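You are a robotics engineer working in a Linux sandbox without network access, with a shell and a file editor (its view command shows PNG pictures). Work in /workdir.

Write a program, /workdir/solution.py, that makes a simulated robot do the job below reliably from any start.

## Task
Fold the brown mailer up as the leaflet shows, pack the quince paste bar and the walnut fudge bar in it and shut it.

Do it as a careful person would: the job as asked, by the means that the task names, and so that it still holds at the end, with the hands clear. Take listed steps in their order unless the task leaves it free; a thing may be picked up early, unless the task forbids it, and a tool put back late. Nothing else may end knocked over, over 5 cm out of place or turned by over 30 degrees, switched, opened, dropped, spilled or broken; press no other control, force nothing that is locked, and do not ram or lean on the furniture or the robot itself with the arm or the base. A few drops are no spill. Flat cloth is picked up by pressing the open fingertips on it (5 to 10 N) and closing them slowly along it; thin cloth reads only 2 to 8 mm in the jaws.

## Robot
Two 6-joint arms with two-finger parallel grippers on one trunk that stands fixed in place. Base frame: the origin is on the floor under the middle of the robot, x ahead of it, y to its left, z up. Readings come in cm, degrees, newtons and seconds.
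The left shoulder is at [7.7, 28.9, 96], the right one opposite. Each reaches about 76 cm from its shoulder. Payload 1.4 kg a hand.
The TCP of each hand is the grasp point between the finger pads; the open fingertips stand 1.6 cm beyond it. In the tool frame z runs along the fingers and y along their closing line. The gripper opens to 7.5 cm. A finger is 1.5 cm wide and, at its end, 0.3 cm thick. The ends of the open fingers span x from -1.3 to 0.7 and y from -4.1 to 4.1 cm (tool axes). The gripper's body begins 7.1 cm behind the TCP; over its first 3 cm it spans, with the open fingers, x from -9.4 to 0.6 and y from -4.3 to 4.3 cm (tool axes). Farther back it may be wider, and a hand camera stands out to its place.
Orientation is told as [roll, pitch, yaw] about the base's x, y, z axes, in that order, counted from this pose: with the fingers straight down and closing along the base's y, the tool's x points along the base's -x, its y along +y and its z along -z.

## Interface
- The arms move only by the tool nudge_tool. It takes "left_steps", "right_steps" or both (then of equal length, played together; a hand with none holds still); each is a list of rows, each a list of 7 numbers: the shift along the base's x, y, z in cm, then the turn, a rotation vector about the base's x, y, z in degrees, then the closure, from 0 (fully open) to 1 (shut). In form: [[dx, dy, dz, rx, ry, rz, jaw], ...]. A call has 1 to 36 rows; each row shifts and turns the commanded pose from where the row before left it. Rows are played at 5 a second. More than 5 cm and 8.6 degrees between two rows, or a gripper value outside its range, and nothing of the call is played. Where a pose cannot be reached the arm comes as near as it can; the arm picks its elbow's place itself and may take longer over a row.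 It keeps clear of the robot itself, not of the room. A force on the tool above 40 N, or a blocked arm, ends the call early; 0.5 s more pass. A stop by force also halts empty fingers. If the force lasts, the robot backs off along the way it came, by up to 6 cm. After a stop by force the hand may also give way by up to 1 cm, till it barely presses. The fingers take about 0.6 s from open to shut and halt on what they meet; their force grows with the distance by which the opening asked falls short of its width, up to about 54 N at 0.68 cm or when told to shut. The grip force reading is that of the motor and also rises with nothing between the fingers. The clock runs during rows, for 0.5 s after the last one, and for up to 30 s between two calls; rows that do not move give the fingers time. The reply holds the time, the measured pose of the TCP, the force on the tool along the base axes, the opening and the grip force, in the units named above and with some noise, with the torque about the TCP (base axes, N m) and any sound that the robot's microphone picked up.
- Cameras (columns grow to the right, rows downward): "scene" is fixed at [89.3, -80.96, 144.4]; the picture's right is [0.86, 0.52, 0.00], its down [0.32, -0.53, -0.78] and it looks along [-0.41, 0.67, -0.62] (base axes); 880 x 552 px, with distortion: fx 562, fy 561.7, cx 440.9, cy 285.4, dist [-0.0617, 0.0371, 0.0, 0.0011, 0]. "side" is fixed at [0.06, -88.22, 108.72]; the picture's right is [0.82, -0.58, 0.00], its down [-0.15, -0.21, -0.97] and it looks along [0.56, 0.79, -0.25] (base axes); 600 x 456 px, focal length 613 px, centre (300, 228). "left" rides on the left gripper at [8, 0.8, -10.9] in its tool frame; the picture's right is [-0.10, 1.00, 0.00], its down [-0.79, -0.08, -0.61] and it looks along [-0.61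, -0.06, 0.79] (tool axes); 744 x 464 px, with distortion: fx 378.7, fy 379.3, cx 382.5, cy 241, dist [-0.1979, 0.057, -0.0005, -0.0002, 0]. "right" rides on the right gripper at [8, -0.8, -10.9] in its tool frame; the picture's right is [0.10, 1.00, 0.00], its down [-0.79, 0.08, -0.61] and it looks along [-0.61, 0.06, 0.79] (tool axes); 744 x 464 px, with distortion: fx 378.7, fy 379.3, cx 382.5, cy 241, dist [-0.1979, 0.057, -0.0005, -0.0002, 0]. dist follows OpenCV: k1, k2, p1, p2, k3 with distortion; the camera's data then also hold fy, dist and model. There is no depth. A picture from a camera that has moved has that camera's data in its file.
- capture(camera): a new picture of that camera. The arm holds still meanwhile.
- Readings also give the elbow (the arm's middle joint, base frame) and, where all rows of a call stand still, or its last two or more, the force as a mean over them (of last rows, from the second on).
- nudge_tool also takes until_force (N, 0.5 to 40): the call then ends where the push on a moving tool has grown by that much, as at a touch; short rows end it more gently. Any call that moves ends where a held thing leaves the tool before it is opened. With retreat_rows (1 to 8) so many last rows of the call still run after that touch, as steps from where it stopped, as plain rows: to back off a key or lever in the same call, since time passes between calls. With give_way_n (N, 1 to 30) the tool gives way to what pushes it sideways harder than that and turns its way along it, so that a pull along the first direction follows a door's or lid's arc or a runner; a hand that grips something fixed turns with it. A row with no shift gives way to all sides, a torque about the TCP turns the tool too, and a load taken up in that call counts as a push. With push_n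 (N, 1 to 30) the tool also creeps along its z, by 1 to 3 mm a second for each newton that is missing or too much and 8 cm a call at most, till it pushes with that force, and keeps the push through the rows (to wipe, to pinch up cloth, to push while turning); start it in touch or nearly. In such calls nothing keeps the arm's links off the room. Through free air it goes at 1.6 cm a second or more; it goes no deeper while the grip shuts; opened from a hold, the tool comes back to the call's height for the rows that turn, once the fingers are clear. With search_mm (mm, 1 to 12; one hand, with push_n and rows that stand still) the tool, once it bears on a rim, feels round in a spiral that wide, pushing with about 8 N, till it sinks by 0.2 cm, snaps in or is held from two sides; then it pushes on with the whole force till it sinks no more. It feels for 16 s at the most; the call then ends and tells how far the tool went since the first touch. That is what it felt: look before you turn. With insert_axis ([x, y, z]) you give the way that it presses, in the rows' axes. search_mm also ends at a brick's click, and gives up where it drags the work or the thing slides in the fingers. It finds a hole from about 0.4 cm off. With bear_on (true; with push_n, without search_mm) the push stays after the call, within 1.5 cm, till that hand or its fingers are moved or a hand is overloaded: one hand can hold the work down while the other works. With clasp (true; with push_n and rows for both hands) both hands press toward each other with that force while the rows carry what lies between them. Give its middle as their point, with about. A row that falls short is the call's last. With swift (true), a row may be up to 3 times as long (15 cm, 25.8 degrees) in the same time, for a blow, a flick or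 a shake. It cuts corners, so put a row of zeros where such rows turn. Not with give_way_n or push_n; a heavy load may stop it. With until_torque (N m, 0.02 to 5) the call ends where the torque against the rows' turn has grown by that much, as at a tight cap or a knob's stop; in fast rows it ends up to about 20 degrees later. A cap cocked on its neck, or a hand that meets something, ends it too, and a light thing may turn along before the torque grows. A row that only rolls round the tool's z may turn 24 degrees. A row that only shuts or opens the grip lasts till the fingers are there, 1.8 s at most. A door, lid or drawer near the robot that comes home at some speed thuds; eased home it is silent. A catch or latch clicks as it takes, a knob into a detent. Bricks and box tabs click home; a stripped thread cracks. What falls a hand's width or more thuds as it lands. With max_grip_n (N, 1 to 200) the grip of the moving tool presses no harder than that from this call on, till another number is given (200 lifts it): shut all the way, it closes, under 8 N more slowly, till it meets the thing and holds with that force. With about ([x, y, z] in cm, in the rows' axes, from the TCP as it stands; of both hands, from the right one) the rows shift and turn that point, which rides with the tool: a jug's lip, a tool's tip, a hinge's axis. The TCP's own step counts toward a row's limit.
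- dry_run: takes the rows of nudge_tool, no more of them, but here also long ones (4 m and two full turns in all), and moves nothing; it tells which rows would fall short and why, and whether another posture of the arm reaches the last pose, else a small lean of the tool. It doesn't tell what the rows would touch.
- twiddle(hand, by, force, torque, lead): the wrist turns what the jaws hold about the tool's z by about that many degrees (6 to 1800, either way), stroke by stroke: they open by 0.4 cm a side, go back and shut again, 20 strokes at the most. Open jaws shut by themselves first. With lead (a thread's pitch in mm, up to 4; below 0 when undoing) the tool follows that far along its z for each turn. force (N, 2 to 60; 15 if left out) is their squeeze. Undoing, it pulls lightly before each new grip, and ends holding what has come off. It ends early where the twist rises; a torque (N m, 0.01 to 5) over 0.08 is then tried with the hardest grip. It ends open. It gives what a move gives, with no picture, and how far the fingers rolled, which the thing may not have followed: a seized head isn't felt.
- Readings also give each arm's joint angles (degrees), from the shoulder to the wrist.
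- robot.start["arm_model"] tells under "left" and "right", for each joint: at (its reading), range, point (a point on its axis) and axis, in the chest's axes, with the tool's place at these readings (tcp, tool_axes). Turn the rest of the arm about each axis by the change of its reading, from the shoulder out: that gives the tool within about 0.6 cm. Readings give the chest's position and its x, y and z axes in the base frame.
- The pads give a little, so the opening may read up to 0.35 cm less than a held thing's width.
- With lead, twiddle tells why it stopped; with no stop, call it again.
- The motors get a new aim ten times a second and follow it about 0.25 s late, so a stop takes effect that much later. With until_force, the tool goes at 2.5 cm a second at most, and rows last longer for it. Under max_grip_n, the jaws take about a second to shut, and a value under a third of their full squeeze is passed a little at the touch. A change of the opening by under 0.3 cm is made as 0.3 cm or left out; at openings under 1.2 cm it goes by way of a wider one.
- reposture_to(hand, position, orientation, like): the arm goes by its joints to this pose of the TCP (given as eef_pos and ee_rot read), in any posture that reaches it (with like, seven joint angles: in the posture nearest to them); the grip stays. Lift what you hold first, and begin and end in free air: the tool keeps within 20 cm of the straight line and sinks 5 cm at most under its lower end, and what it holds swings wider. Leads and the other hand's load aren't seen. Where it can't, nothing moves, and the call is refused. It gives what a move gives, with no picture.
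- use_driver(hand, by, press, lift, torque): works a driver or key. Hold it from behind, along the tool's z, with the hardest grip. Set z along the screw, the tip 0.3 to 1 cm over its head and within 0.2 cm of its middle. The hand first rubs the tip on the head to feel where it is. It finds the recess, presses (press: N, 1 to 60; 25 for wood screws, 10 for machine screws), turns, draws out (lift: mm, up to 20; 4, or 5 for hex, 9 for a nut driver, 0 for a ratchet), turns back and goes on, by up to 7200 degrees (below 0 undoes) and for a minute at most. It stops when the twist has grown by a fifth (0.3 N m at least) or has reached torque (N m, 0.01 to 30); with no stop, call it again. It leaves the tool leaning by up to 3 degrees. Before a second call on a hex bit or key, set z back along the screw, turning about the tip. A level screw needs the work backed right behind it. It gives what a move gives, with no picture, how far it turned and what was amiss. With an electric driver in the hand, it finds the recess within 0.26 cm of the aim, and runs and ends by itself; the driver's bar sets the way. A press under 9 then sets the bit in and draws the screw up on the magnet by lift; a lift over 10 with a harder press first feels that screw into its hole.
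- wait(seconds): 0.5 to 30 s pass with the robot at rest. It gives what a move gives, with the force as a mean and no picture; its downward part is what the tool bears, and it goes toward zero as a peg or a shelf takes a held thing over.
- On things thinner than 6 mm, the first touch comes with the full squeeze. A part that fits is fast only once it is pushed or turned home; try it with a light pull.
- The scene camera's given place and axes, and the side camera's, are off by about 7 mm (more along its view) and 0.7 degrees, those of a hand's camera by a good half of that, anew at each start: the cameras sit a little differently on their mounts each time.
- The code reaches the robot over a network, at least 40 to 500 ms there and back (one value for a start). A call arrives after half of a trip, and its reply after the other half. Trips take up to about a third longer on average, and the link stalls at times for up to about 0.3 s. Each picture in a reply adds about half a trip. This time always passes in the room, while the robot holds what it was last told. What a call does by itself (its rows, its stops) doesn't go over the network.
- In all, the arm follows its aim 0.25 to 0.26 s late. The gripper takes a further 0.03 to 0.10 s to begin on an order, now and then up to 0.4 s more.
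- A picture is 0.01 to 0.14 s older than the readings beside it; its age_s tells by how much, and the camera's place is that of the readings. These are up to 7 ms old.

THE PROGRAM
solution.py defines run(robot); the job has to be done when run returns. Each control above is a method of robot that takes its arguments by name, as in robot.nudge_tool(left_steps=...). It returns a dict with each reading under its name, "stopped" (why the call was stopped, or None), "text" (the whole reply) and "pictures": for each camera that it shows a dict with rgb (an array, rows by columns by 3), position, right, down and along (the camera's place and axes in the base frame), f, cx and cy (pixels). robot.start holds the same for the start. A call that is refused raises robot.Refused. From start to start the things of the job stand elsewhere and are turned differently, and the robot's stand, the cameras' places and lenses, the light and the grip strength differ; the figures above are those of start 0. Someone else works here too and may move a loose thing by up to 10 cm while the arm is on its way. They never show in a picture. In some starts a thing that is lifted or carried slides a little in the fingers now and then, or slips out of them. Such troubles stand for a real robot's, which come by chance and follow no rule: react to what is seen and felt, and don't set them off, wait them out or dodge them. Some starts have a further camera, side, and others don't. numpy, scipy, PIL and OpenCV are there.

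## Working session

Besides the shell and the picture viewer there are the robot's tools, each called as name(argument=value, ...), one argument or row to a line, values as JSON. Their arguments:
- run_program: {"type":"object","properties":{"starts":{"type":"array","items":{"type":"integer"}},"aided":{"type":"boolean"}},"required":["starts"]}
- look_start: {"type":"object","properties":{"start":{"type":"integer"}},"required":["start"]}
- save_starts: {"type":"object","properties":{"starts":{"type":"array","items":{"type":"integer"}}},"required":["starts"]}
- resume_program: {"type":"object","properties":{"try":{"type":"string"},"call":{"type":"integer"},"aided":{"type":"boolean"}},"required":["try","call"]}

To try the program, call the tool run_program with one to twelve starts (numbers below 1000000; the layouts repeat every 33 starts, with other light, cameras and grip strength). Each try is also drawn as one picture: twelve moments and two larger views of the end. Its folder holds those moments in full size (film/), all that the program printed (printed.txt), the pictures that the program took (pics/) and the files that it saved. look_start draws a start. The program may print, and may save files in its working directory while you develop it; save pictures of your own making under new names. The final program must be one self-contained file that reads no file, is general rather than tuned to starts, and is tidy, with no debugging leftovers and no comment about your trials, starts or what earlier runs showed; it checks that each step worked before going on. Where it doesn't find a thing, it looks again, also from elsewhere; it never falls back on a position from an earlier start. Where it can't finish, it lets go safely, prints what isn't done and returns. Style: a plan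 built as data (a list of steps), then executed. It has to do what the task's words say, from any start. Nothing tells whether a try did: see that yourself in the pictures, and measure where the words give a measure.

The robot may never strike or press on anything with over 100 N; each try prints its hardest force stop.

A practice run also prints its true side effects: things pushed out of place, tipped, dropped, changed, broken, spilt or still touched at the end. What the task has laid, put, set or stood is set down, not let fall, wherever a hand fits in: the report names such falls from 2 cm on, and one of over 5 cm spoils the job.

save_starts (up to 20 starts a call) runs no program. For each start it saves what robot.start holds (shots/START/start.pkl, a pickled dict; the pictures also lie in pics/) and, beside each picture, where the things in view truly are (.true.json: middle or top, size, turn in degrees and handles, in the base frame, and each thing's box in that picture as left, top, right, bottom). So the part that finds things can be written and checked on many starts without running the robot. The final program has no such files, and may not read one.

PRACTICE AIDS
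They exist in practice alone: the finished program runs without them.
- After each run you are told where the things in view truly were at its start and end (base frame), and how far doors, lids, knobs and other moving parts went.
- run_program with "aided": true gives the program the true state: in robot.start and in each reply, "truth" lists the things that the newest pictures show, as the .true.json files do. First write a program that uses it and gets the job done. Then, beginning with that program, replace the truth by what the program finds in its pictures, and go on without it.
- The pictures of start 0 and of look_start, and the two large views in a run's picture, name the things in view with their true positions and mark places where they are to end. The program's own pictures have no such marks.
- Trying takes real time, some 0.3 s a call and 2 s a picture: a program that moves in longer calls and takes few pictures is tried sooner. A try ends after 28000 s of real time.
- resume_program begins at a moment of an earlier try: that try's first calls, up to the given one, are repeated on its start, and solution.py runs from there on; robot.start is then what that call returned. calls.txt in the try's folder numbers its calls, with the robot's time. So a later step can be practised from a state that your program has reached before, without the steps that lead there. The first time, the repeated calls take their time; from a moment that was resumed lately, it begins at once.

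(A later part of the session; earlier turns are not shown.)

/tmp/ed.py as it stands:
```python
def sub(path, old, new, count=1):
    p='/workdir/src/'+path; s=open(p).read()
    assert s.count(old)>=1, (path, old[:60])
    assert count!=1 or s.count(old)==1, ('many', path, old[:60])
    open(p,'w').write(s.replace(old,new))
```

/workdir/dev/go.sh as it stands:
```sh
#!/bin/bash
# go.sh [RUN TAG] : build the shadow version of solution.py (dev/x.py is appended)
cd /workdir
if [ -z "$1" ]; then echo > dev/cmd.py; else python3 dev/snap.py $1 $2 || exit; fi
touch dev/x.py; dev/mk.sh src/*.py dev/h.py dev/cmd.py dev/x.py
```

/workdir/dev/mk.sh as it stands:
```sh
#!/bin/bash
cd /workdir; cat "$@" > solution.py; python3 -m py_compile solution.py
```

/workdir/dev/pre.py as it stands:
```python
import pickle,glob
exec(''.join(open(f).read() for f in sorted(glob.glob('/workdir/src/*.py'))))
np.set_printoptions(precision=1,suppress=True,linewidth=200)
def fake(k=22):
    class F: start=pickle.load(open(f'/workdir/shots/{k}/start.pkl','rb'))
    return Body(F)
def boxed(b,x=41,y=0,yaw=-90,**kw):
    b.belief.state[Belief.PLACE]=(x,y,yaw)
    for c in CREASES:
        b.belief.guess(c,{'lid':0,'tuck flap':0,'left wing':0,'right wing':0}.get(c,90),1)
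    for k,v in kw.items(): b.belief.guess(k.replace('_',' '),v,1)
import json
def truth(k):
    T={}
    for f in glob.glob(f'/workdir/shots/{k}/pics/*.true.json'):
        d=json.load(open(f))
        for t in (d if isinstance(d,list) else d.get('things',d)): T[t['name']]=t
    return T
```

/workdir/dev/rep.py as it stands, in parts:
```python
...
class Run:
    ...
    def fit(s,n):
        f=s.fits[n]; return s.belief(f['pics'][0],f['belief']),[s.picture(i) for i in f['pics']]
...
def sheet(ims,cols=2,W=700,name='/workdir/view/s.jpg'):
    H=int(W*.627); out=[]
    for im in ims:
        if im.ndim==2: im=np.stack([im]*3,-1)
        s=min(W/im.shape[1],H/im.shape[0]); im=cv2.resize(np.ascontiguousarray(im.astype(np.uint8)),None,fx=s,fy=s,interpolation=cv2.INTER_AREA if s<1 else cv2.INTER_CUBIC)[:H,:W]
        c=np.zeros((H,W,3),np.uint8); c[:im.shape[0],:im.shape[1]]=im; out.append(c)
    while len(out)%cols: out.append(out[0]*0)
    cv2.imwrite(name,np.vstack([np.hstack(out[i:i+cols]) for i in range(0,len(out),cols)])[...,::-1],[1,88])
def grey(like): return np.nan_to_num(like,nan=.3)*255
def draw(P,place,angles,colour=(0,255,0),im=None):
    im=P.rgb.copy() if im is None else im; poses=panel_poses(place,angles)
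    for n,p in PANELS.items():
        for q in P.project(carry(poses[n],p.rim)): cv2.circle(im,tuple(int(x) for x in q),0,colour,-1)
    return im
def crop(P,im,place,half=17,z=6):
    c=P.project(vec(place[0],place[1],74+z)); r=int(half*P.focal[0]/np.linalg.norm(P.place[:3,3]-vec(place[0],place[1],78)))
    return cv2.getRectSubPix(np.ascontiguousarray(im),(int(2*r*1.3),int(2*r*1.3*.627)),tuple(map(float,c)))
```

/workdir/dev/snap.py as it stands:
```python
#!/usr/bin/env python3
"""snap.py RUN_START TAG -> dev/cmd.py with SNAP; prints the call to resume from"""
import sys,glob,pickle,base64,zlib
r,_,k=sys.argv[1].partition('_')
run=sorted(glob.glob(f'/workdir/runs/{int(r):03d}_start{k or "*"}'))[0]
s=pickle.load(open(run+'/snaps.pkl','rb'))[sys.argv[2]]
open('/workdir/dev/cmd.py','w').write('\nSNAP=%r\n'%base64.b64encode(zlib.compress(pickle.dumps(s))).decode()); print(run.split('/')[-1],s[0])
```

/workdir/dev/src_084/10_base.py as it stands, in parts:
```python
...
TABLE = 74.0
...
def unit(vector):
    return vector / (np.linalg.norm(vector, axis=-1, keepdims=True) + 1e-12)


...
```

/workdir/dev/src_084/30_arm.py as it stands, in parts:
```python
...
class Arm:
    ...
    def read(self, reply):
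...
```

```bash
cd /workdir && sed -n '1,/^class Belief/p' src/40_sight.py; sed -n '/    def fit(self/,$p' src/40_sight.py; cat dev/rep.py; ls dev
```

```text
# ---------------------------------------------------------------- seeing

# How a colour differs from the table's: the rise of its warmth, and the rise and fall of its greenness.
COLOURS = {"brown": ((0, 0.4), (-0.15, -0.09, 0.09, 0.15)),
           "red": ((0.3, 0.6), (-3, -2, -0.3, -0.2)),
           "yellow": ((0.3, 0.55), (0.07, 0.12, 2, 3))}


class Picture:
    """A picture with its camera's lens and place, what the arms hide in it, and its colours."""

    def __init__(self, camera, shot, belief):
        self.camera = camera
        self.reading = pose(shot["position"], squared(np.stack([shot["right"], shot["down"], shot["along"]], 1)))
        if camera in HANDS:
            self.arm = copy(belief.arms[camera])
            self.reading = self.arm.flex @ self.reading
        self.focal = vec(shot["f"], shot.get("fy", shot["f"]))
        self.centre = vec(shot["cx"], shot["cy"])
        self.dist = np.asarray(shot.get("dist", np.zeros(5)), float)
        self.smooth = cv2.GaussianBlur(shot["rgb"].astype(np.float32), (0, 0), 0.8)
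        self.place = belief.camera_place(self, belief.state)
        self.hidden = self.covered([part for arm in belief.arms.values() for part in arm.parts(arm.name != camera)], 13)
        self.standing = self.outline({name: panel for name, panel in belief.poses().items() if panel[2, 2] < 0.9})
        colour, brightness = self.table_colour()
        red, green, blue = np.moveaxis(np.log(self.smooth / colour + 0.02), -1, 0)
        self.warmth, self.greenness = red - blue, green - (red + blue) / 2
        # Deep shadows are lit by the card beside them and take on its colour.
        dark = cv2.dilate((self.smooth.mean(2) < brightness / 4).astype(np.uint8), np.ones((3, 3), np.uint8))
        self.card = np.where(dark, np.nan, self.likeness("brown"))
        self.shade = np.where(self.hidden, np.nan, np.log(self.smooth.sum(2) + 30))

    def project(self, points, place=None):
        place = self.place if place is None else place
        seen = (points - place[:3, 3]) @ place[:3, :3]
        flat = np.clip(seen[..., :2] / np.maximum(seen[..., 2:], 0.5), -3, 3)
        x, y = flat[..., 0], flat[..., 1]
        k1, k2, p1, p2 = self.dist[:4]
        r2 = np.minimum(x * x + y * y, 3)
        radial = 1 + k1 * r2 + k2 * r2 * r2
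        return np.stack([x * radial + 2 * p1 * x * y + p2 * (r2 + 2 * x * x),
                         y * radial + p1 * (r2 + 2 * y * y) + 2 * p2 * x * y], -1) * self.focal + self.centre

    def covered(self, solids, margin=1):
        """The pixels behind convex solids, each given by points on it."""
        mask = np.zeros(self.smooth.shape[:2], np.uint8)
        for points in solids:
            points = points[(points - self.place[:3, 3]) @ self.place[:3, 2] > 2]
            if len(points) > 2:
                fill(mask, cv2.convexHull(self.project(points).astype(np.float32)))
        return cv2.dilate(mask, np.ones((margin, margin), np.uint8))

    def outline(self, poses):
        """The pixels behind panels of the mailer."""
        mask = np.zeros(self.smooth.shape[:2], np.uint8)
        for name, face in product(poses, (-1, 1)):
            fill(mask, self.project(carry(poses[name], PANELS[name].rim + UP * face * BOARD / 2)))
        return mask

    def table_colour(self):
        pixels = self.project(np.mgrid[22:66:1.5, -55:55:1.5, TABLE:TABLE + 1].reshape(3, -1).T)
        pixels = pixels[sample(self.hidden, pixels, 1) == 0].astype(int)
        colours = self.smooth[pixels[:, 1], pixels[:, 0]] + 1
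        warmth = np.log(colours[:, 0] / colours[:, 2])
        plain = (abs(warmth) < 0.33) & (colours.mean(1) > 50) & (colours.max(1) < 250)
        if plain.sum() < 10:
            return vec(150, 150, 150), 0
        grey = colours[plain & (warmth < np.percentile(warmth[plain], 20) + 0.1)]
        return np.median(grey / grey.mean(1, keepdims=True), 0) * 150, np.median(grey)

    def likeness(self, colour):
        """How much each pixel has this colour, from 0 to 1; not a number where the arms hide it."""
        warm, green = COLOURS[colour]
        like = np.interp(self.warmth, warm, (0, 1)) * np.interp(self.greenness, green, (0, 1, 1, 0))
        return np.where(self.hidden, np.nan, like).astype(np.float32)

    def likenesses(self, colour):
        """The likeness to a colour: without thin lines, as it is, and with the yellow that glare has washed out."""
        like = self.likeness(colour) * (self.smooth.max(2) > 20)        # deep shadows take on the colour beside them
        solid = cv2.morphologyEx(np.nan_to_num(like), cv2.MORPH_OPEN, np.ones((3, 3), np.uint8))
        washed = (self.smooth[..., 1] > 232) & (self.greenness + self.warmth / 2 > 0.06) & (colour == "yellow")
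        return np.minimum(like, solid), like, np.maximum(like, washed)


def sample(image, pixels, outside=0.0, order=1):
    return map_coordinates(image, [pixels[..., 1], pixels[..., 0]], order=order, cval=outside, output=np.float32)


def search(views, middle, span, steps, rounds):
    """The place (x, y, yaw) at which a thing best matches its colour, and how well, from 0 to 1.

    Each view is a picture, its likeness to the colour, points that should have the colour and points that should not.
    """
    def match(places):
        total, seen = np.zeros((2, len(places))), np.zeros((2, len(places)))
        spin, shift = np.exp(1j * np.radians(places[:, 2:])), places[:, :1] + 1j * places[:, 1:2]
        for picture, like, *groups in views:
            for i, points in enumerate(groups):
                flat = (points[:, 0] + 1j * points[:, 1]) * spin + shift
                world = np.stack([flat.real, flat.imag, np.broadcast_to(TABLE + points[:, 2], flat.shape)], -1)
                values = sample(like, picture.project(world), np.nan, 0)
                total[i] += np.nansum(values - 0.5, 1) / len(points)
                seen[i] += np.isfinite(values).mean(1)
        return total[0] / (seen[0] + 0.15) - total[1] / (seen[1] + 0.15)

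    def grid(span, steps):
        return np.array(list(product(*[step * np.arange(-(half // step), half // step + 1)
                                       for half, step in zip(span, steps)])))

    places, steps = middle + grid(span, steps), vec(*steps)
    for _ in range(rounds):
        scores = np.concatenate([match(part) for part in np.array_split(places, 1 + len(places) // 2000)])
        order, steps = np.argsort(-scores), steps / 2
        best = places[order[0]], scores[order[0]]
        places = np.unique((places[order[:12], None] + grid(steps * 1.01, steps)).reshape(-1, 3), axis=0)
    return best


class Belief:
    def fit(self, pictures):
        """Fit the state to the mailer's outline. Gives it with its doubt, and how many edge points are seen and met."""
        for camera, where in self.JITTER.items():
            self.reset(where, 0, self.jitter * (0.2 if camera == "scene" else 1) * np.repeat((0.07, 0.12), 3))
        state, sure = self.state.copy(), np.linalg.inv(self.doubt)
        views = [(picture, self.camera_slope(picture, state)) for picture in pictures]
        for reach in (48, 32, 20, 12, 8, 5, 4, 3):
            poses, edges = self.poses(state), []
            for picture, camera_slope in views:
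                picture.place = self.camera_place(picture, state)
                points, owners, pixels, normals = silhouette(picture, poses)
                slopes = self.edge_slopes(picture, camera_slope, poses, points, owners, normals)
                leeway = np.minimum(reach, 3 + 3 * np.sqrt(((slopes @ self.doubt) * slopes).sum(1)))
                edges.append((slopes, *find_edges(picture.card, pixels, normals, leeway)))
            slopes, offsets, clear, found = map(np.concatenate, zip(*edges))
            start = state.copy()
            for softness in np.geomspace(max(1, reach / 2), max(0.8, reach / 10), 6):
                misses = offsets - slopes @ (state - start)
                weights = found / (1 + (misses / softness) ** 2) / max(2, reach / 4) ** 2
                evidence = (slopes.T * weights) @ slopes
                state = start + np.linalg.solve(sure + evidence,
                                                slopes.T @ (weights * offsets) + sure @ (self.state - start))
        return state, np.linalg.inv(sure + evidence), clear.sum(), (found & (abs(misses) < 2)).sum()

    def scanned(self, pictures, state):
        """A copy of this belief, with each crease tried at all its angles and set where its edges are clearly seen."""
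        trial, state, angles = copy(self), state.copy(), np.arange(-48, 150, 2.0)
        trial.state, trial.doubt = self.state.copy(), self.doubt.copy()
        for crease in self.loose:
            poses, index = self.poses(state), self.index(crease)
            scores = sum(edge_scores(picture, poses, crease, angles - state[index]) for picture in pictures)
            surprise = (angles - self.angle(crease)) / max(2, self.spread(crease))
            best = np.argmax(scores - np.minimum(surprise ** 2 / 2, 14))
            if scores[best] > 4 and (self.spread(crease) > 2.5 or abs(surprise[best]) > 4):
                trial.guess(crease, angles[best], 2.5)
                state[index] = angles[best]
        return trial

    def learn(self, pictures):
        """Take up what the pictures show, if the mailer's outline is met in them."""
        state, doubt, seen, met = self.fit(pictures)
        if self.loose and met > 0.3 * seen:
            state, doubt, seen, met = self.scanned(pictures, state).fit(pictures)
        if met < max(50, 0.52 * seen):
            return False
        self.accept(state, doubt)
        return True

    def accept(self, state, doubt):
        self.state, self.doubt = state, (doubt + doubt.T) / 2
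        for name, arm in self.arms.items():
            arm.flaws = state[self.FLAWS[name]].copy()

    def see_fingertips(self, picture):
        """Learn how a hand's camera sits on its mount from where it shows the two fingertips."""
        mount = np.arange(len(self.state))[self.FLAWS[picture.camera]][12:]
        for side in (-1, 1):
            corner = carry(picture.arm.reading, (0.62, side * (picture.arm.opening / 2 + 0.1), 1.58))
            expected = picture.project(corner, picture.reading @ shifted(self.state[mount]))
            seen = find_fingertip(picture, expected)
            if seen is None:
                continue
            slopes = np.zeros((2, len(self.state)))
            for i, change in zip(mount, 0.1 * np.eye(6)):
                moved = picture.project(corner, picture.reading @ shifted(self.state[mount] + change))
                slopes[:, i] = 10 * (moved - expected)
            doubt = slopes @ self.doubt @ slopes.T + 2.5 ** 2 * np.eye(2)
            if (seen - expected) @ np.linalg.solve(doubt, seen - expected) < 12:
                gain = self.doubt @ slopes.T @ np.linalg.inv(doubt)
                self.accept(self.state + gain @ (seen - expected), self.doubt - gain @ slopes @ self.doubt)


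def silhouette(picture, poses):
    """The mailer's edges that stand against the background: points, panels, pixels and outward normals."""
    points, owners, alongs, outs = [], [], [], []
    for (name, panel), face in product(PANELS.items(), (-1, 1)):
        axes, rim = poses[name][:3, :3], carry(poses[name], panel.rim + UP * face * BOARD / 2)
        out, sight = np.cross(panel.along, UP) @ axes.T, rim - picture.place[:3, 3]
        keep = ((sight * out).sum(1) * (sight @ axes[:, 2] * face) < 0) & (sight @ picture.place[:3, 2] > 3)
        points.append(rim[keep])
        owners += [name] * keep.sum()
        alongs.append(panel.along[keep] @ axes.T)
        outs.append(out[keep] + axes[:, 2] * face)
    points, alongs, outs = np.vstack(points), np.vstack(alongs), np.vstack(outs)
    pixels = picture.project(points)
    normals = unit(picture.project(points + 0.05 * alongs) - pixels) @ [[0, 1], [-1, 0]]
    normals *= np.sign(((picture.project(points + 0.05 * outs) - pixels) * normals).sum(1, keepdims=True))
    free = sample(picture.outline(poses), pixels[:, None] + normals[:, None] * [[2.5], [4.5]], 1).max(1) < 0.5
    return points[free], np.array(owners)[free], pixels[free], normals[free]


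def edge_scores(picture, poses, crease, turns):
    """For each further turn of a crease, how well the edges that it carries are seen, against card or background."""
    moving = [name for name in PANELS if crease in hangs_on(name)]
    pivot, axis = carry(poses[crease], PANELS[crease].pivot), poses[crease][:3, :3] @ PANELS[crease].axis
    spins = np.array([turn(axis * angle) for angle in turns])
    rims = np.concatenate([carry(poses[name], panel.rim + [0 * panel.along, 0.9 * panel.along,
                                                           0.8 * np.cross(UP, panel.along)])[:, ::2]
                           for name, panel in PANELS.items() if name in moving], 1)
    points, ahead, within = (rims[:, None] - pivot) @ spins.swapaxes(1, 2) + pivot
    eye, hidden = picture.place[:3, 3], False
    for name, panel in PANELS.items():
        eyes, seen = (((eye - pivot) @ spins + pivot)[:, None], rims[0]) if name in moving else (eye, points)
        flatten = np.linalg.inv(poses[name])
        hidden = hidden | panel.hides(carry(flatten, eyes), carry(flatten, seen))
    pixels = picture.project(points)
    along = picture.project(ahead) - pixels
    across = pixels + np.arange(-3, 4)[:, None, None, None] * (unit(along) @ [[0, 1], [-1, 0]])
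    shade, card = sample(picture.shade, across, np.nan), sample(picture.card, across, np.nan)
    step = np.maximum(abs(shade[2:] - shade[:-2]) / 0.15 * np.minimum(1, 1.5 * card.max(0)),
                      abs(card[2:] - card[:-2]) / 0.35)
    edge = (np.minimum(step, 1) * vec(0.6, 0.9, 1, 0.9, 0.6)[:, None, None]).max(0)
    bare = sample(picture.card, picture.project(within), np.nan) < 0.25
    scores = np.nansum((edge - 0.35 - 0.5 * bare) * np.minimum(1, np.linalg.norm(along, axis=-1) / 6) * ~hidden, 1)
    return np.where(points[..., 2].min(1) > TABLE - 0.8, scores, -np.inf)


def find_edges(card, pixels, normals, leeway):
    """Along each normal, the offset of the likeliest step from card to background; whether in view; whether found."""
    reach = int(leeway.max(initial=1)) + 5
    steps = np.arange(-reach, reach + 1)
    line = sample(card, pixels[:, None] + steps[:, None] * normals[:, None], np.nan)
    drop = (line[:, :-6] + line[:, 1:-5] + line[:, 2:-4] - line[:, 4:-2] - line[:, 5:-1] - line[:, 6:]) / 3
    steps, rows = steps[3:-3], np.arange(len(pixels))
    clear = np.isfinite(drop[:, reach - 3])
    drop = np.nan_to_num(drop)
    best = np.argmax(drop * np.clip(1 - 0.4 * (steps / leeway[:, None]) ** 2, 0, 1), 1).clip(1, len(steps) - 2)
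    before, peak, after = drop[rows, best - 1], drop[rows, best], drop[rows, best + 1]
    offsets = steps[best] + np.clip(0.5 * (before - after) / np.minimum(before - 2 * peak + after, -1e-3), -1, 1)
    return offsets, clear, (peak > 0.35) & (abs(offsets) <= leeway)


def find_fingertip(picture, expected):
    """The top of the dark finger near a pixel, or None."""
    x, y = (expected - 25).astype(int)
    patch = picture.smooth[y:y + 60, x:x + 51].max(2)
    dark, behind = np.percentile(patch[50:], 15), np.percentile(patch[:8], 20)
    _, labels = cv2.connectedComponents((patch < (dark + behind) / 2).astype(np.uint8))
    rows, columns = np.nonzero(labels == np.bincount(labels[-1][labels[-1] > 0], minlength=2).argmax())
    if behind < dark + 35 or not len(rows) or rows.min() == 0 or np.ptp(columns[rows <= rows.min() + 3]) > 12:
        return None
    return vec(x + columns[rows <= rows.min() + 2].mean(), y + rows.min() - 0.5)
exec(open('/workdir/dev/pre.py').read())
import os
class Run:
    def __init__(s,name):
        r,k=name.split('_'); s.dir=f'/workdir/runs/{int(r):03d}_start{k}'; s.k=int(k)
        s.pics,s.fits=pickle.load(open(s.dir+'/looks.pkl','rb'))
        s.files=sorted((f for f in glob.glob(s.dir+'/pics/*.png') if not os.path.basename(f).startswith('000')),key=lambda f:int(os.path.basename(f).split('_')[0]))[-len(s.pics):]
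    def belief(s,i,data=None):
        p=s.pics[i]; arms={}
        for h,d in p['arms'].items():
            a=Arm.__new__(Arm); vars(a).update(d); arms[h]=a
        B=Belief(arms); B.state=p['state'].copy()
        if data: vars(B).update({k:(v.copy() if hasattr(v,'copy') else v) for k,v in data.items()})
        return B
    def rgb(s,i): return cv2.imread(s.files[i])[...,::-1]
    def picture(s,i):
        P=Picture(s.pics[i]['camera'],dict(s.pics[i]['shot'],rgb=s.rgb(i)),s.belief(i)); P.rgb=s.rgb(i); P.truth=s.pics[i]['truth']; return P
    def fit(s,n):
        f=s.fits[n]; return s.belief(f['pics'][0],f['belief']),[s.picture(i) for i in f['pics']]
def true_state(T):
    m=T['brown mailer']; return np.r_[m['centre'][:2],m['yaw']],np.array([T.get('brown mailer '+c.replace('wing','lid wing'),{'now':0})['now'] for c in CREASES])
def sheet(ims,cols=2,W=700,name='/workdir/view/s.jpg'):
    H=int(W*.627); out=[]
    for im in ims:
        if im.ndim==2: im=np.stack([im]*3,-1)
        s=min(W/im.shape[1],H/im.shape[0]); im=cv2.resize(np.ascontiguousarray(im.astype(np.uint8)),None,fx=s,fy=s,interpolation=cv2.INTER_AREA if s<1 else cv2.INTER_CUBIC)[:H,:W]
        c=np.zeros((H,W,3),np.uint8); c[:im.shape[0],:im.shape[1]]=im; out.append(c)
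    while len(out)%cols: out.append(out[0]*0)
    cv2.imwrite(name,np.vstack([np.hstack(out[i:i+cols]) for i in range(0,len(out),cols)])[...,::-1],[1,88])
def grey(like): return np.nan_to_num(like,nan=.3)*255
def draw(P,place,angles,colour=(0,255,0),im=None):
    im=P.rgb.copy() if im is None else im; poses=panel_poses(place,angles)
    for n,p in PANELS.items():
        for q in P.project(carry(poses[n],p.rim)): cv2.circle(im,tuple(int(x) for x in q),0,colour,-1)
    return im
def crop(P,im,place,half=17,z=6):
    c=P.project(vec(place[0],place[1],74+z)); r=int(half*P.focal[0]/np.linalg.norm(P.place[:3,3]-vec(place[0],place[1],78)))
    return cv2.getRectSubPix(np.ascontiguousarray(im),(int(2*r*1.3),int(2*r*1.3*.627)),tuple(map(float,c)))
avg.npy
bars0.py
clean_081.py
clr.py
cmd.py
dry.py
fake.py
fr.py
gap.py
geo.py
go.sh
h.py
ld.py
lg.sh
map.py
mk.sh
mont.py
off.py
old
pic.py
poses.pkl
pre.py
pries.py
rect.py
rect2.py
rep.py
res.py
rolls.py
show.py
sl.py
snap.py
src_078
src_081
src_083
src_084
summ.py
t_bar.py
t_bar2.py
t_bar3.py
t_bar4.py
t_bar5.py
t_drag.py
t_fit.py
t_flap.py
t_scan.py
templ.py
tops.py
tucks.py
two.py
v0.py
x.py
```

```bash
cd /workdir && cat > /tmp/v.py <<'E'
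exec(open('/workdir/dev/rep.py').read())
R=Run('84_147'); B,Ps=R.fit(15); after=R.fits[15]['after']
ims=[]
for P in Ps:
    im=draw(P,after[B.PLACE],after[B.ANGLES]); 
    if P.camera=='scene': ims+=[crop(P,im,after[B.PLACE],22),crop(P,grey(P.card).astype(np.uint8),after[B.PLACE],22)]
    else: ims+=[im,grey(P.card)]
sheet(ims,2,640)
E
python3 /tmp/v.py; cat dev/t_fit.py | head -30
```

```text
"""re-run recorded looks with the present code; print angle errors > LIM (new/old)"""
exec(open('/workdir/dev/rep.py').read())
import sys,time
E=[];O=[];PL=[];t0=time.time(); LIM=float(os.environ.get('LIM',5))
for name in sys.argv[1:]:
    R=Run(name)
    for n,f in enumerate(R.fits):
        if not int(os.environ.get('FROM',4))<=int(f['tag'].split('.')[0]): continue
        T=R.pics[f['pics'][-1]]['truth']; pl,an=true_state(T); B,ps=R.fit(n)
        if T['brown mailer']['tilt']>3: continue
        if 'loose' not in f['belief']: B.loose=[c for c in CREASES if 'top' not in c]; B.loosen(0,0)
        ok=B.learn(ps); e=B.state[45:61]-an; o=f['after'][45:61]-an; p=B.place-pl; p[2]=wrap(p[2])
        for x in (e,o):
            for i,c in enumerate(CREASES):
                if 'top' in c: x[i+1]+=x[i]; x[i]=0
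        E.append(e);O.append(o);PL.append(p)
        bad=['%s=%.0f:%+.0f(%+.0f)'%(c,an[i],e[i],o[i]) for i,c in enumerate(CREASES) if abs(e[i])>LIM]
        if bad or not ok: print(name,n,f['tag'],ok,p,*bad)
E,O=abs(np.array(E)),abs(np.array(O)); print(len(E),'looks %.1fs each'%((time.time()-t0)/len(E)),'new',[(E>x).sum() for x in (3,5,10)],'old',[(O>x).sum() for x in (3,5,10)],'place rms',np.sqrt(np.mean(np.square(PL),0)).round(2).tolist())
```

View /workdir/view/s.jpg

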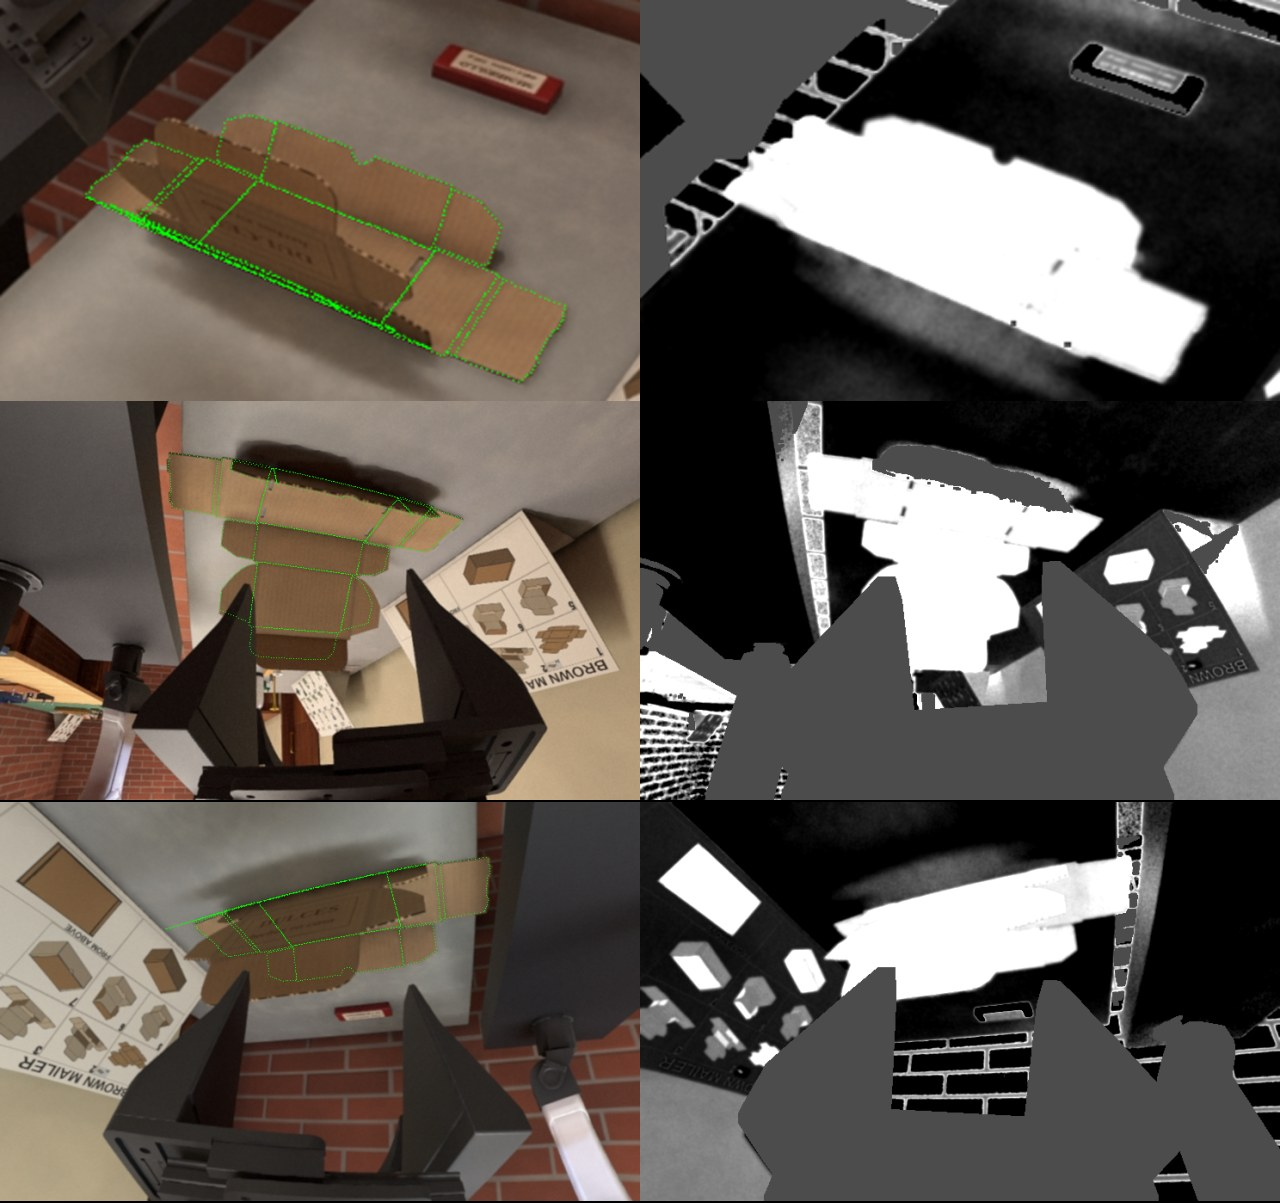

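```bash
cd /workdir && python3 - <<'E'
exec(open('/tmp/ed.py').read())
sub('40_sight.py','''    scores = np.nansum((edge - 0.35 - 0.5 * bare) * np.minimum(1, np.linalg.norm(along, axis=-1) / 6) * ~hidden, 1)
    return np.where(points[..., 2].min(1) > TABLE - 0.8, scores, -np.inf)
''','''    facing = abs((unit(np.cross(ahead - points, within - points)) * unit(points - eye)).sum(-1))
    weights = np.minimum(1, np.linalg.norm(along, axis=-1) / 6) * np.minimum(1, facing / 0.25) * ~hidden
    scores = np.nansum((edge - 0.35 - 0.5 * bare) * weights, 1)
    return np.where(points[..., 2].min(1) > TABLE - 0.8, scores, -np.inf)
''')
E
cat dev/pre.py | head -20
A=$(ls -d runs/083_* | sed 's/runs\/0//; s/start//'); B=$(ls -d runs/084_* | sed 's/runs\/0//; s/start//')
(LIM=7 OMP_NUM_THREADS=1 python3 dev/t_fit.py $A > /tmp/a.txt 2>&1 &) ; LIM=7 OMP_NUM_THREADS=1 timeout 560 python3 dev/t_fit.py $B > /tmp/b.txt 2>&1; sleep 5; cut -c1-200 /tmp/a.txt /tmp/b.txt
```

```text
import pickle,glob
exec(''.join(open(f).read() for f in sorted(glob.glob('/workdir/src/*.py'))))
np.set_printoptions(precision=1,suppress=True,linewidth=200)
def fake(k=22):
    class F: start=pickle.load(open(f'/workdir/shots/{k}/start.pkl','rb'))
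    return Body(F)
def boxed(b,x=41,y=0,yaw=-90,**kw):
    b.belief.state[Belief.PLACE]=(x,y,yaw)
    for c in CREASES:
        b.belief.guess(c,{'lid':0,'tuck flap':0,'left wing':0,'right wing':0}.get(c,90),1)
    for k,v in kw.items(): b.belief.guess(k.replace('_',' '),v,1)
import json
def truth(k):
    T={}
    for f in glob.glob(f'/workdir/shots/{k}/pics/*.true.json'):
        d=json.load(open(f))
        for t in (d if isinstance(d,list) else d.get('things',d)): T[t['name']]=t
    return T
84_114 23 8.1 True [-0.2 -0.   0. ] left front ear=85:+7(+7)
84_114 24 9.1 True [-0.3  0.   0.1] left front ear=85:+9(+5)
84_114 27 11.1 True [-0.2  0.2 -0.1] left front ear=84:+8(+8)
84_137 14 5.1 True [0.5 0.  0.6] front wall=57:+10(+10)
84_142 18 6.1 True [-0.  -0.1  0.1] left front ear=-1:-7(-7)
84_142 21 8.1 True [0.  0.1 0.1] left front ear=86:-8(+0)
84_147 16 5.3 True [ 0.3 -0.1 -0.1] back wall=64:-8(-8) lid=0:+16(+16) tuck flap=19:-19(-19)
84_147 17 6.1 True [ 0.2 -0.1  0.1] lid=-7:+10(+10) tuck flap=15:-16(-16)
84_147 18 7.1 True [ 0.4 -0.2 -0.4] lid=-7:+8(+8) tuck flap=15:-15(-15)
84_147 19 7.2 True [ 0.3 -0.2 -0.3] lid=-7:+8(+8) tuck flap=15:-14(-14)
84_147 20 8.1 True [ 0.3 -0.2 -0.3] lid=-7:+8(+7) tuck flap=15:-14(-7)
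84_151 21 5.1 False [0.9 0.6 0.8] back wall=60:+8(+8)
84_151 22 5.1 False [ 1.4 -0.4  6.4] back wall=60:+8(+8)
84_151 25 7.1 True [0.9 0.5 0.5] left front ear=-7:-9(-9)
84_151 26 7.2 True [0.9 0.5 0.5] left front ear=-7:-8(-8)
84_151 28 9.1 True [0.8 0.5 0.4] left front ear=86:+8(+8)
84_151 29 10.1 True [0.7 0.4 0.8] left front ear=86:+8(+8)
84_151 30 10.1 True [0.9 0.5 1.4] left front ear=85:+9(+7)
286 looks 0.9s each new [np.int64(120), np.int64(49), np.int64(7)] old [np.int64(133), np.int64(55), np.int64(12)] place rms [0.43, 0.22, 0.57]
```

```bash
cd /workdir; sleep 20; cut -c1-200 /tmp/a.txt; grep -a -E "^==|look#|:" runs/084_start151/log.txt | grep -a -v " bar " | head -44 | cut -c1-150
```

```text
83_114 19 9.1 True [-0.4  0.1  0. ] left front ear=84:+8(+8)
83_114 20 10.1 True [-0.4 -0.1 -0.2] left front ear=84:+7(+7)
83_114 21 10.1 True [-0.4  0.1 -0.2] left front ear=84:+8(+8) right inner wall=20:-19(-19)
83_114 22 10.1 True [-0.4 -0.  -0.2] left front ear=84:+7(+7) right inner wall=20:-11(-11)
83_114 23 10.1 True [-0.3 -0.4  0.2] right inner wall=78:+73(+73)
83_114 25 10.2 True [-0.3 -0.4  0.1] right front ear=86:-8(-8) right inner wall=78:+78(+74)
83_114 26 10.2 True [-0.3 -0.3 -0. ] right front ear=86:-8(-8)
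83_114 27 10.3 True [-0.4 -0.2  0.2] right front ear=86:-8(-8)
83_114 28 10.3 True [-0.4 -0.3  0.2] right front ear=86:-8(-8)
83_114 29 10.4 True [-0.3 -0.2  0.7] right front ear=86:-8(-8) right inner wall=78:+62(+78)
83_114 30 10.4 True [-0.4 -0.3  0.6] right front ear=86:-8(-8) right inner wall=78:+79(+79)
83_122 32 16.1 True [-0.1  0.  -0.3] tuck flap=47:-33(-33)
83_122 33 16.1 True [ 0.1  0.  -0.3] tuck flap=47:-33(-33)
83_122 34 16.2 True [-0.1  0.1 -0.2] tuck flap=65:-51(-2)
83_122 37 18.1 False [ -5.9  -1.9 -17.4] lid=42:-32(-32) tuck flap=65:-11(-11)
83_122 38 18.1 True [-0.1  0.1  0.2] tuck flap=65:-11(-11)
83_122 39 18.2 True [0.  0.1 0.2] tuck flap=65:-11(-11)
83_133 15 6.1 True [-0.3  0.  -0.8] left front ear=-8:+10(+10)
83_133 16 7.1 True [-0.3 -0.1 -0.5] left front ear=-8:+10(+10)
83_133 28 14.1 True [-0.3 -0.2 -0.8] left wing=87:+7(+7)
294 looks 0.9s each new [np.int64(149), np.int64(53), np.int64(15)] old [np.int64(152), np.int64(57), np.int64(17)] place rms [0.5, 0.29, 1.08]
== 0.1 find the mailer call 0 t0 M(47.5,-9.0,74.1 y-59 t0) err(-47.5 9.0 59.0) 
 look#0 4 slr True 826/862 err(1.5 0.7 1.2)  | 
 look#1 7 lr True 430/453 err(1.1 0.6 1.0)  | 
 look#2 10 lr True 312/315 err(1.1 0.6 1.0)  | 
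 look#3 13 lr True 343/340 err(1.0 0.5 0.9)  | 
 look#4 16 lr True 447/465 err(1.0 0.5 0.9)  | 
 look#5 19 lr True 382/394 err(1.0 0.5 0.9)  | 
 look#6 23 slr True 839/880 err(1.1 0.5 0.8)  | 
 look#7 36 slr True 801/882 err(1.1 0.6 0.9)  | 
 look#8 51 slr True 845/884 err(1.0 0.6 0.9)  | 
 look#9 55 slr True 817/889 err(1.0 0.7 0.9)  | 
== 3.1 lay the blank crosswise call 55 t80 M(47.5,-9.0,74.1 y-59 t0) err(1.0 0.7 0.9) 
 look#10 59 slr True 400/435 err(1.1 0.6 0.8)  | 
lay the blank crosswise: the right hand has strayed from its way
 look#11 73 slr True 770/885 err(1.0 0.5 0.6)  | 
== 3.2 lay the blank crosswise call 73 t105 M(46.6,-10.6,74.2 y-54 t0) err(1.0 0.5 0.6) 
 look#12 77 slr True 389/458 err(1.1 0.5 0.7)  | 
lay the blank crosswise: the right hand has strayed from its way
 look#13 91 slr True 702/865 err(1.0 0.6 0.5)  | 
== 3.3 lay the blank crosswise call 91 t132 M(45.7,-12.8,74.2 y-48 t0) err(1.0 0.6 0.5) 
 look#14 95 slr True 356/452 err(0.9 0.6 0.6)  | 
 look#15 109 slr True 627/861 err(1.0 0.5 0.9)  | 
== 3.4 lay the blank crosswise call 109 t158 M(43.3,-11.6,74.2 y-13 t0) err(1.0 0.5 0.9) 
 look#16 113 slr True 404/498 err(1.0 0.5 0.9)  | 
 look#17 127 slr True 561/781 err(1.0 0.5 0.6)  | 
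== 4.1 raise the front wall call 127 t182 M(41.9,-9.9,74.2 y-2 t0) err(1.0 0.5 0.6) 
 look#18 139 slr True 303/428 err(0.8 0.4 0.7)  | 
 look#19 157 slr True 632/795 err(1.0 0.4 0.8)  | 
== 5.1 raise the back wall call 157 t242 M(41.9,-9.9,74.2 y-2 t0) err(1.0 0.4 0.8) 
 look#20 170 slr True 235/351 err(0.9 0.6 0.8)  | 
 look#21 198 slr False 296/616 err(0.9 0.6 0.8) bwall=68/60 | 
 look#22 198 slr False 270/526 err(1.4 -0.4 6.4) bwall=68/60 | 
 look#23 202 slr True 321/437 err(1.0 0.5 0.8)  | 
== 6.1 stand both walls upright call 202 t338 M(41.9,-9.9,74.2 y-2 t0) err(1.0 0.5 0.8) 
 look#24 220 slr True 325/471 err(0.9 0.5 0.7) Lfear=-11/-7 Lbear=-17/-11 Lout=80/-1 | 
== 7.1 turn the mailer to face the robot call 220 t374 M(41.9,-9.6,74.1 y-2 t0) err(0.9 0.5 0.7) Lfear=-11/-7 Lbear=-17/-11 Lout=80/-1
 look#25 230 slr True 636/686 err(0.9 0.5 0.5) Lfear=-16/-7 | 
== 7.2 turn the mailer to face the robot call 230 t397 M(40.9,-2.5,74.2 y-72 t0) err(0.9 0.5 0.5) Lfear=-16/-7
 look#26 240 slr True 711/737 err(0.9 0.5 0.5) Lfear=-15/-7 | 
== 8.1 fold the left ears in call 240 t414 M(40.3,-0.3,74.1 y-90 t0) err(0.9 0.5 0.5) Lfear=-15/-7
 look#27 274 slr True 658/679 err(0.8 0.5 0.4) Lfear=92/86 | 
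== 9.1 fold the right ears in call 274 t484 M(40.4,-0.3,74.1 y-90 t0) err(0.8 0.5 0.4) Lfear=92/86
 look#28 308 slr True 594/607 err(0.8 0.5 0.4) Lfear=94/86 | 
== 10.1 fold and lock the right side wall call 308 t553 M(40.4,-0.3,74.1 y-90 t0) err(0.8 0.5 0.4) Lfear=94/86
```

```bash
cd /workdir && sed -i "s/R=Run('84_147'); B,Ps=R.fit(15); after=R.fits\[15\]\['after'\]/import sys; n=int(sys.argv[2]); R=Run(sys.argv[1]); B,Ps=R.fit(n); after=R.fits[n]['after']/" /tmp/v.py && cp /tmp/v.py dev/v.py && python3 dev/v.py 84_151 21
```

```text
(no output)
```

View /workdir/view/s.jpg

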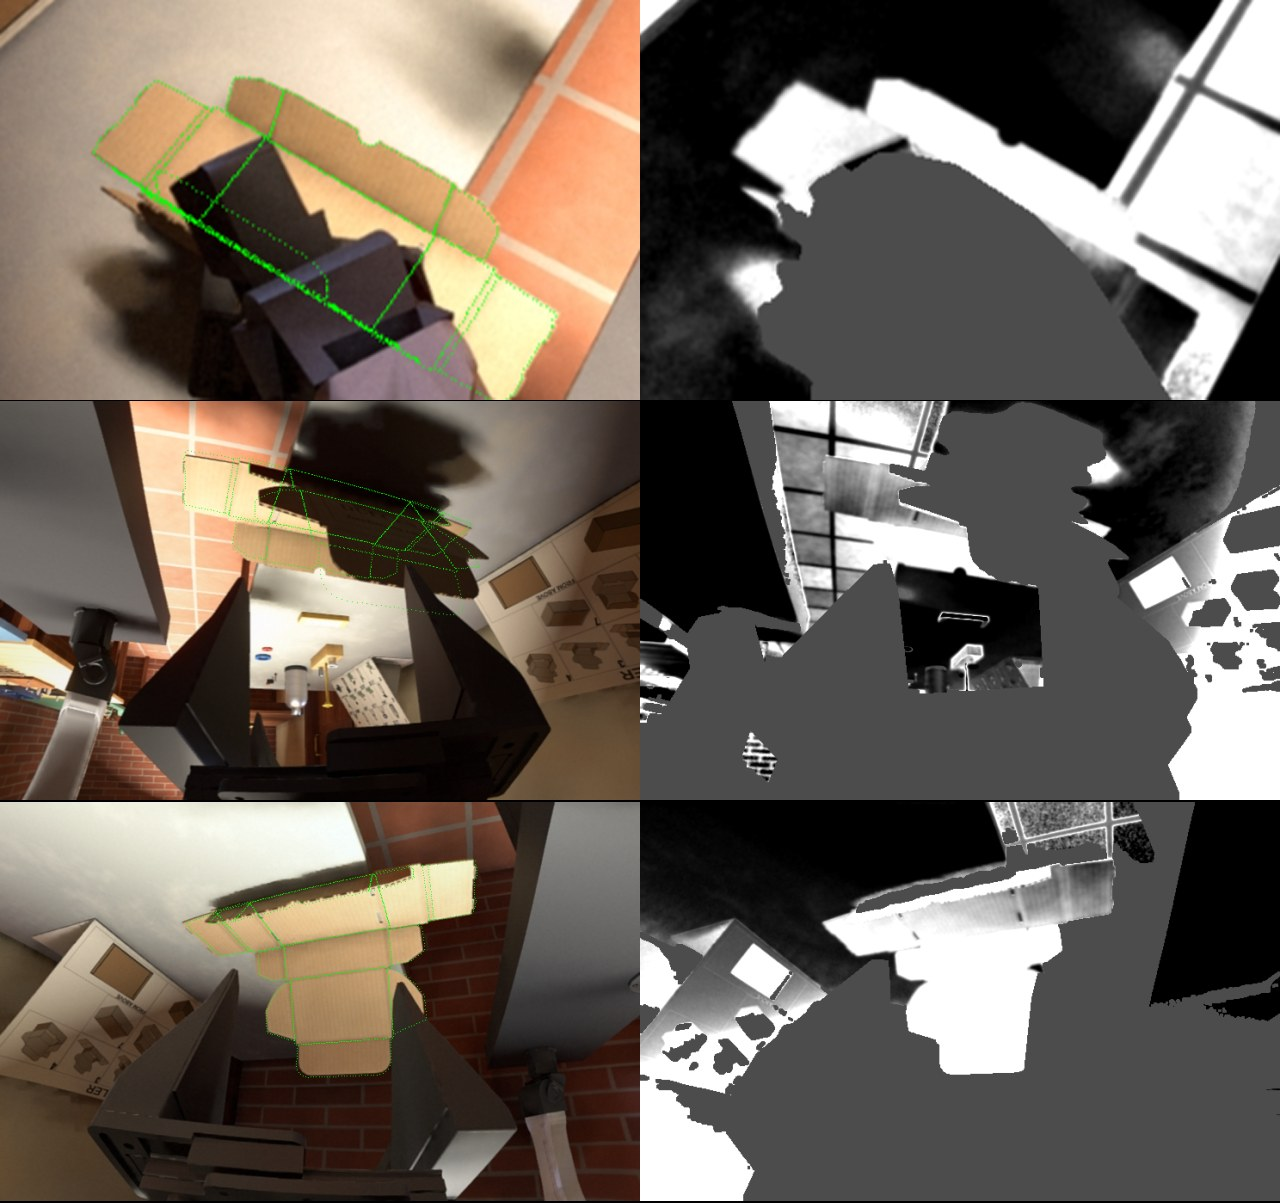

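```bash
cd /workdir && awk 'length>120' src/*.py; dev/go.sh && python3 -c "import ast;ast.parse(open('solution.py').read())"
```

```text
(no output)
```

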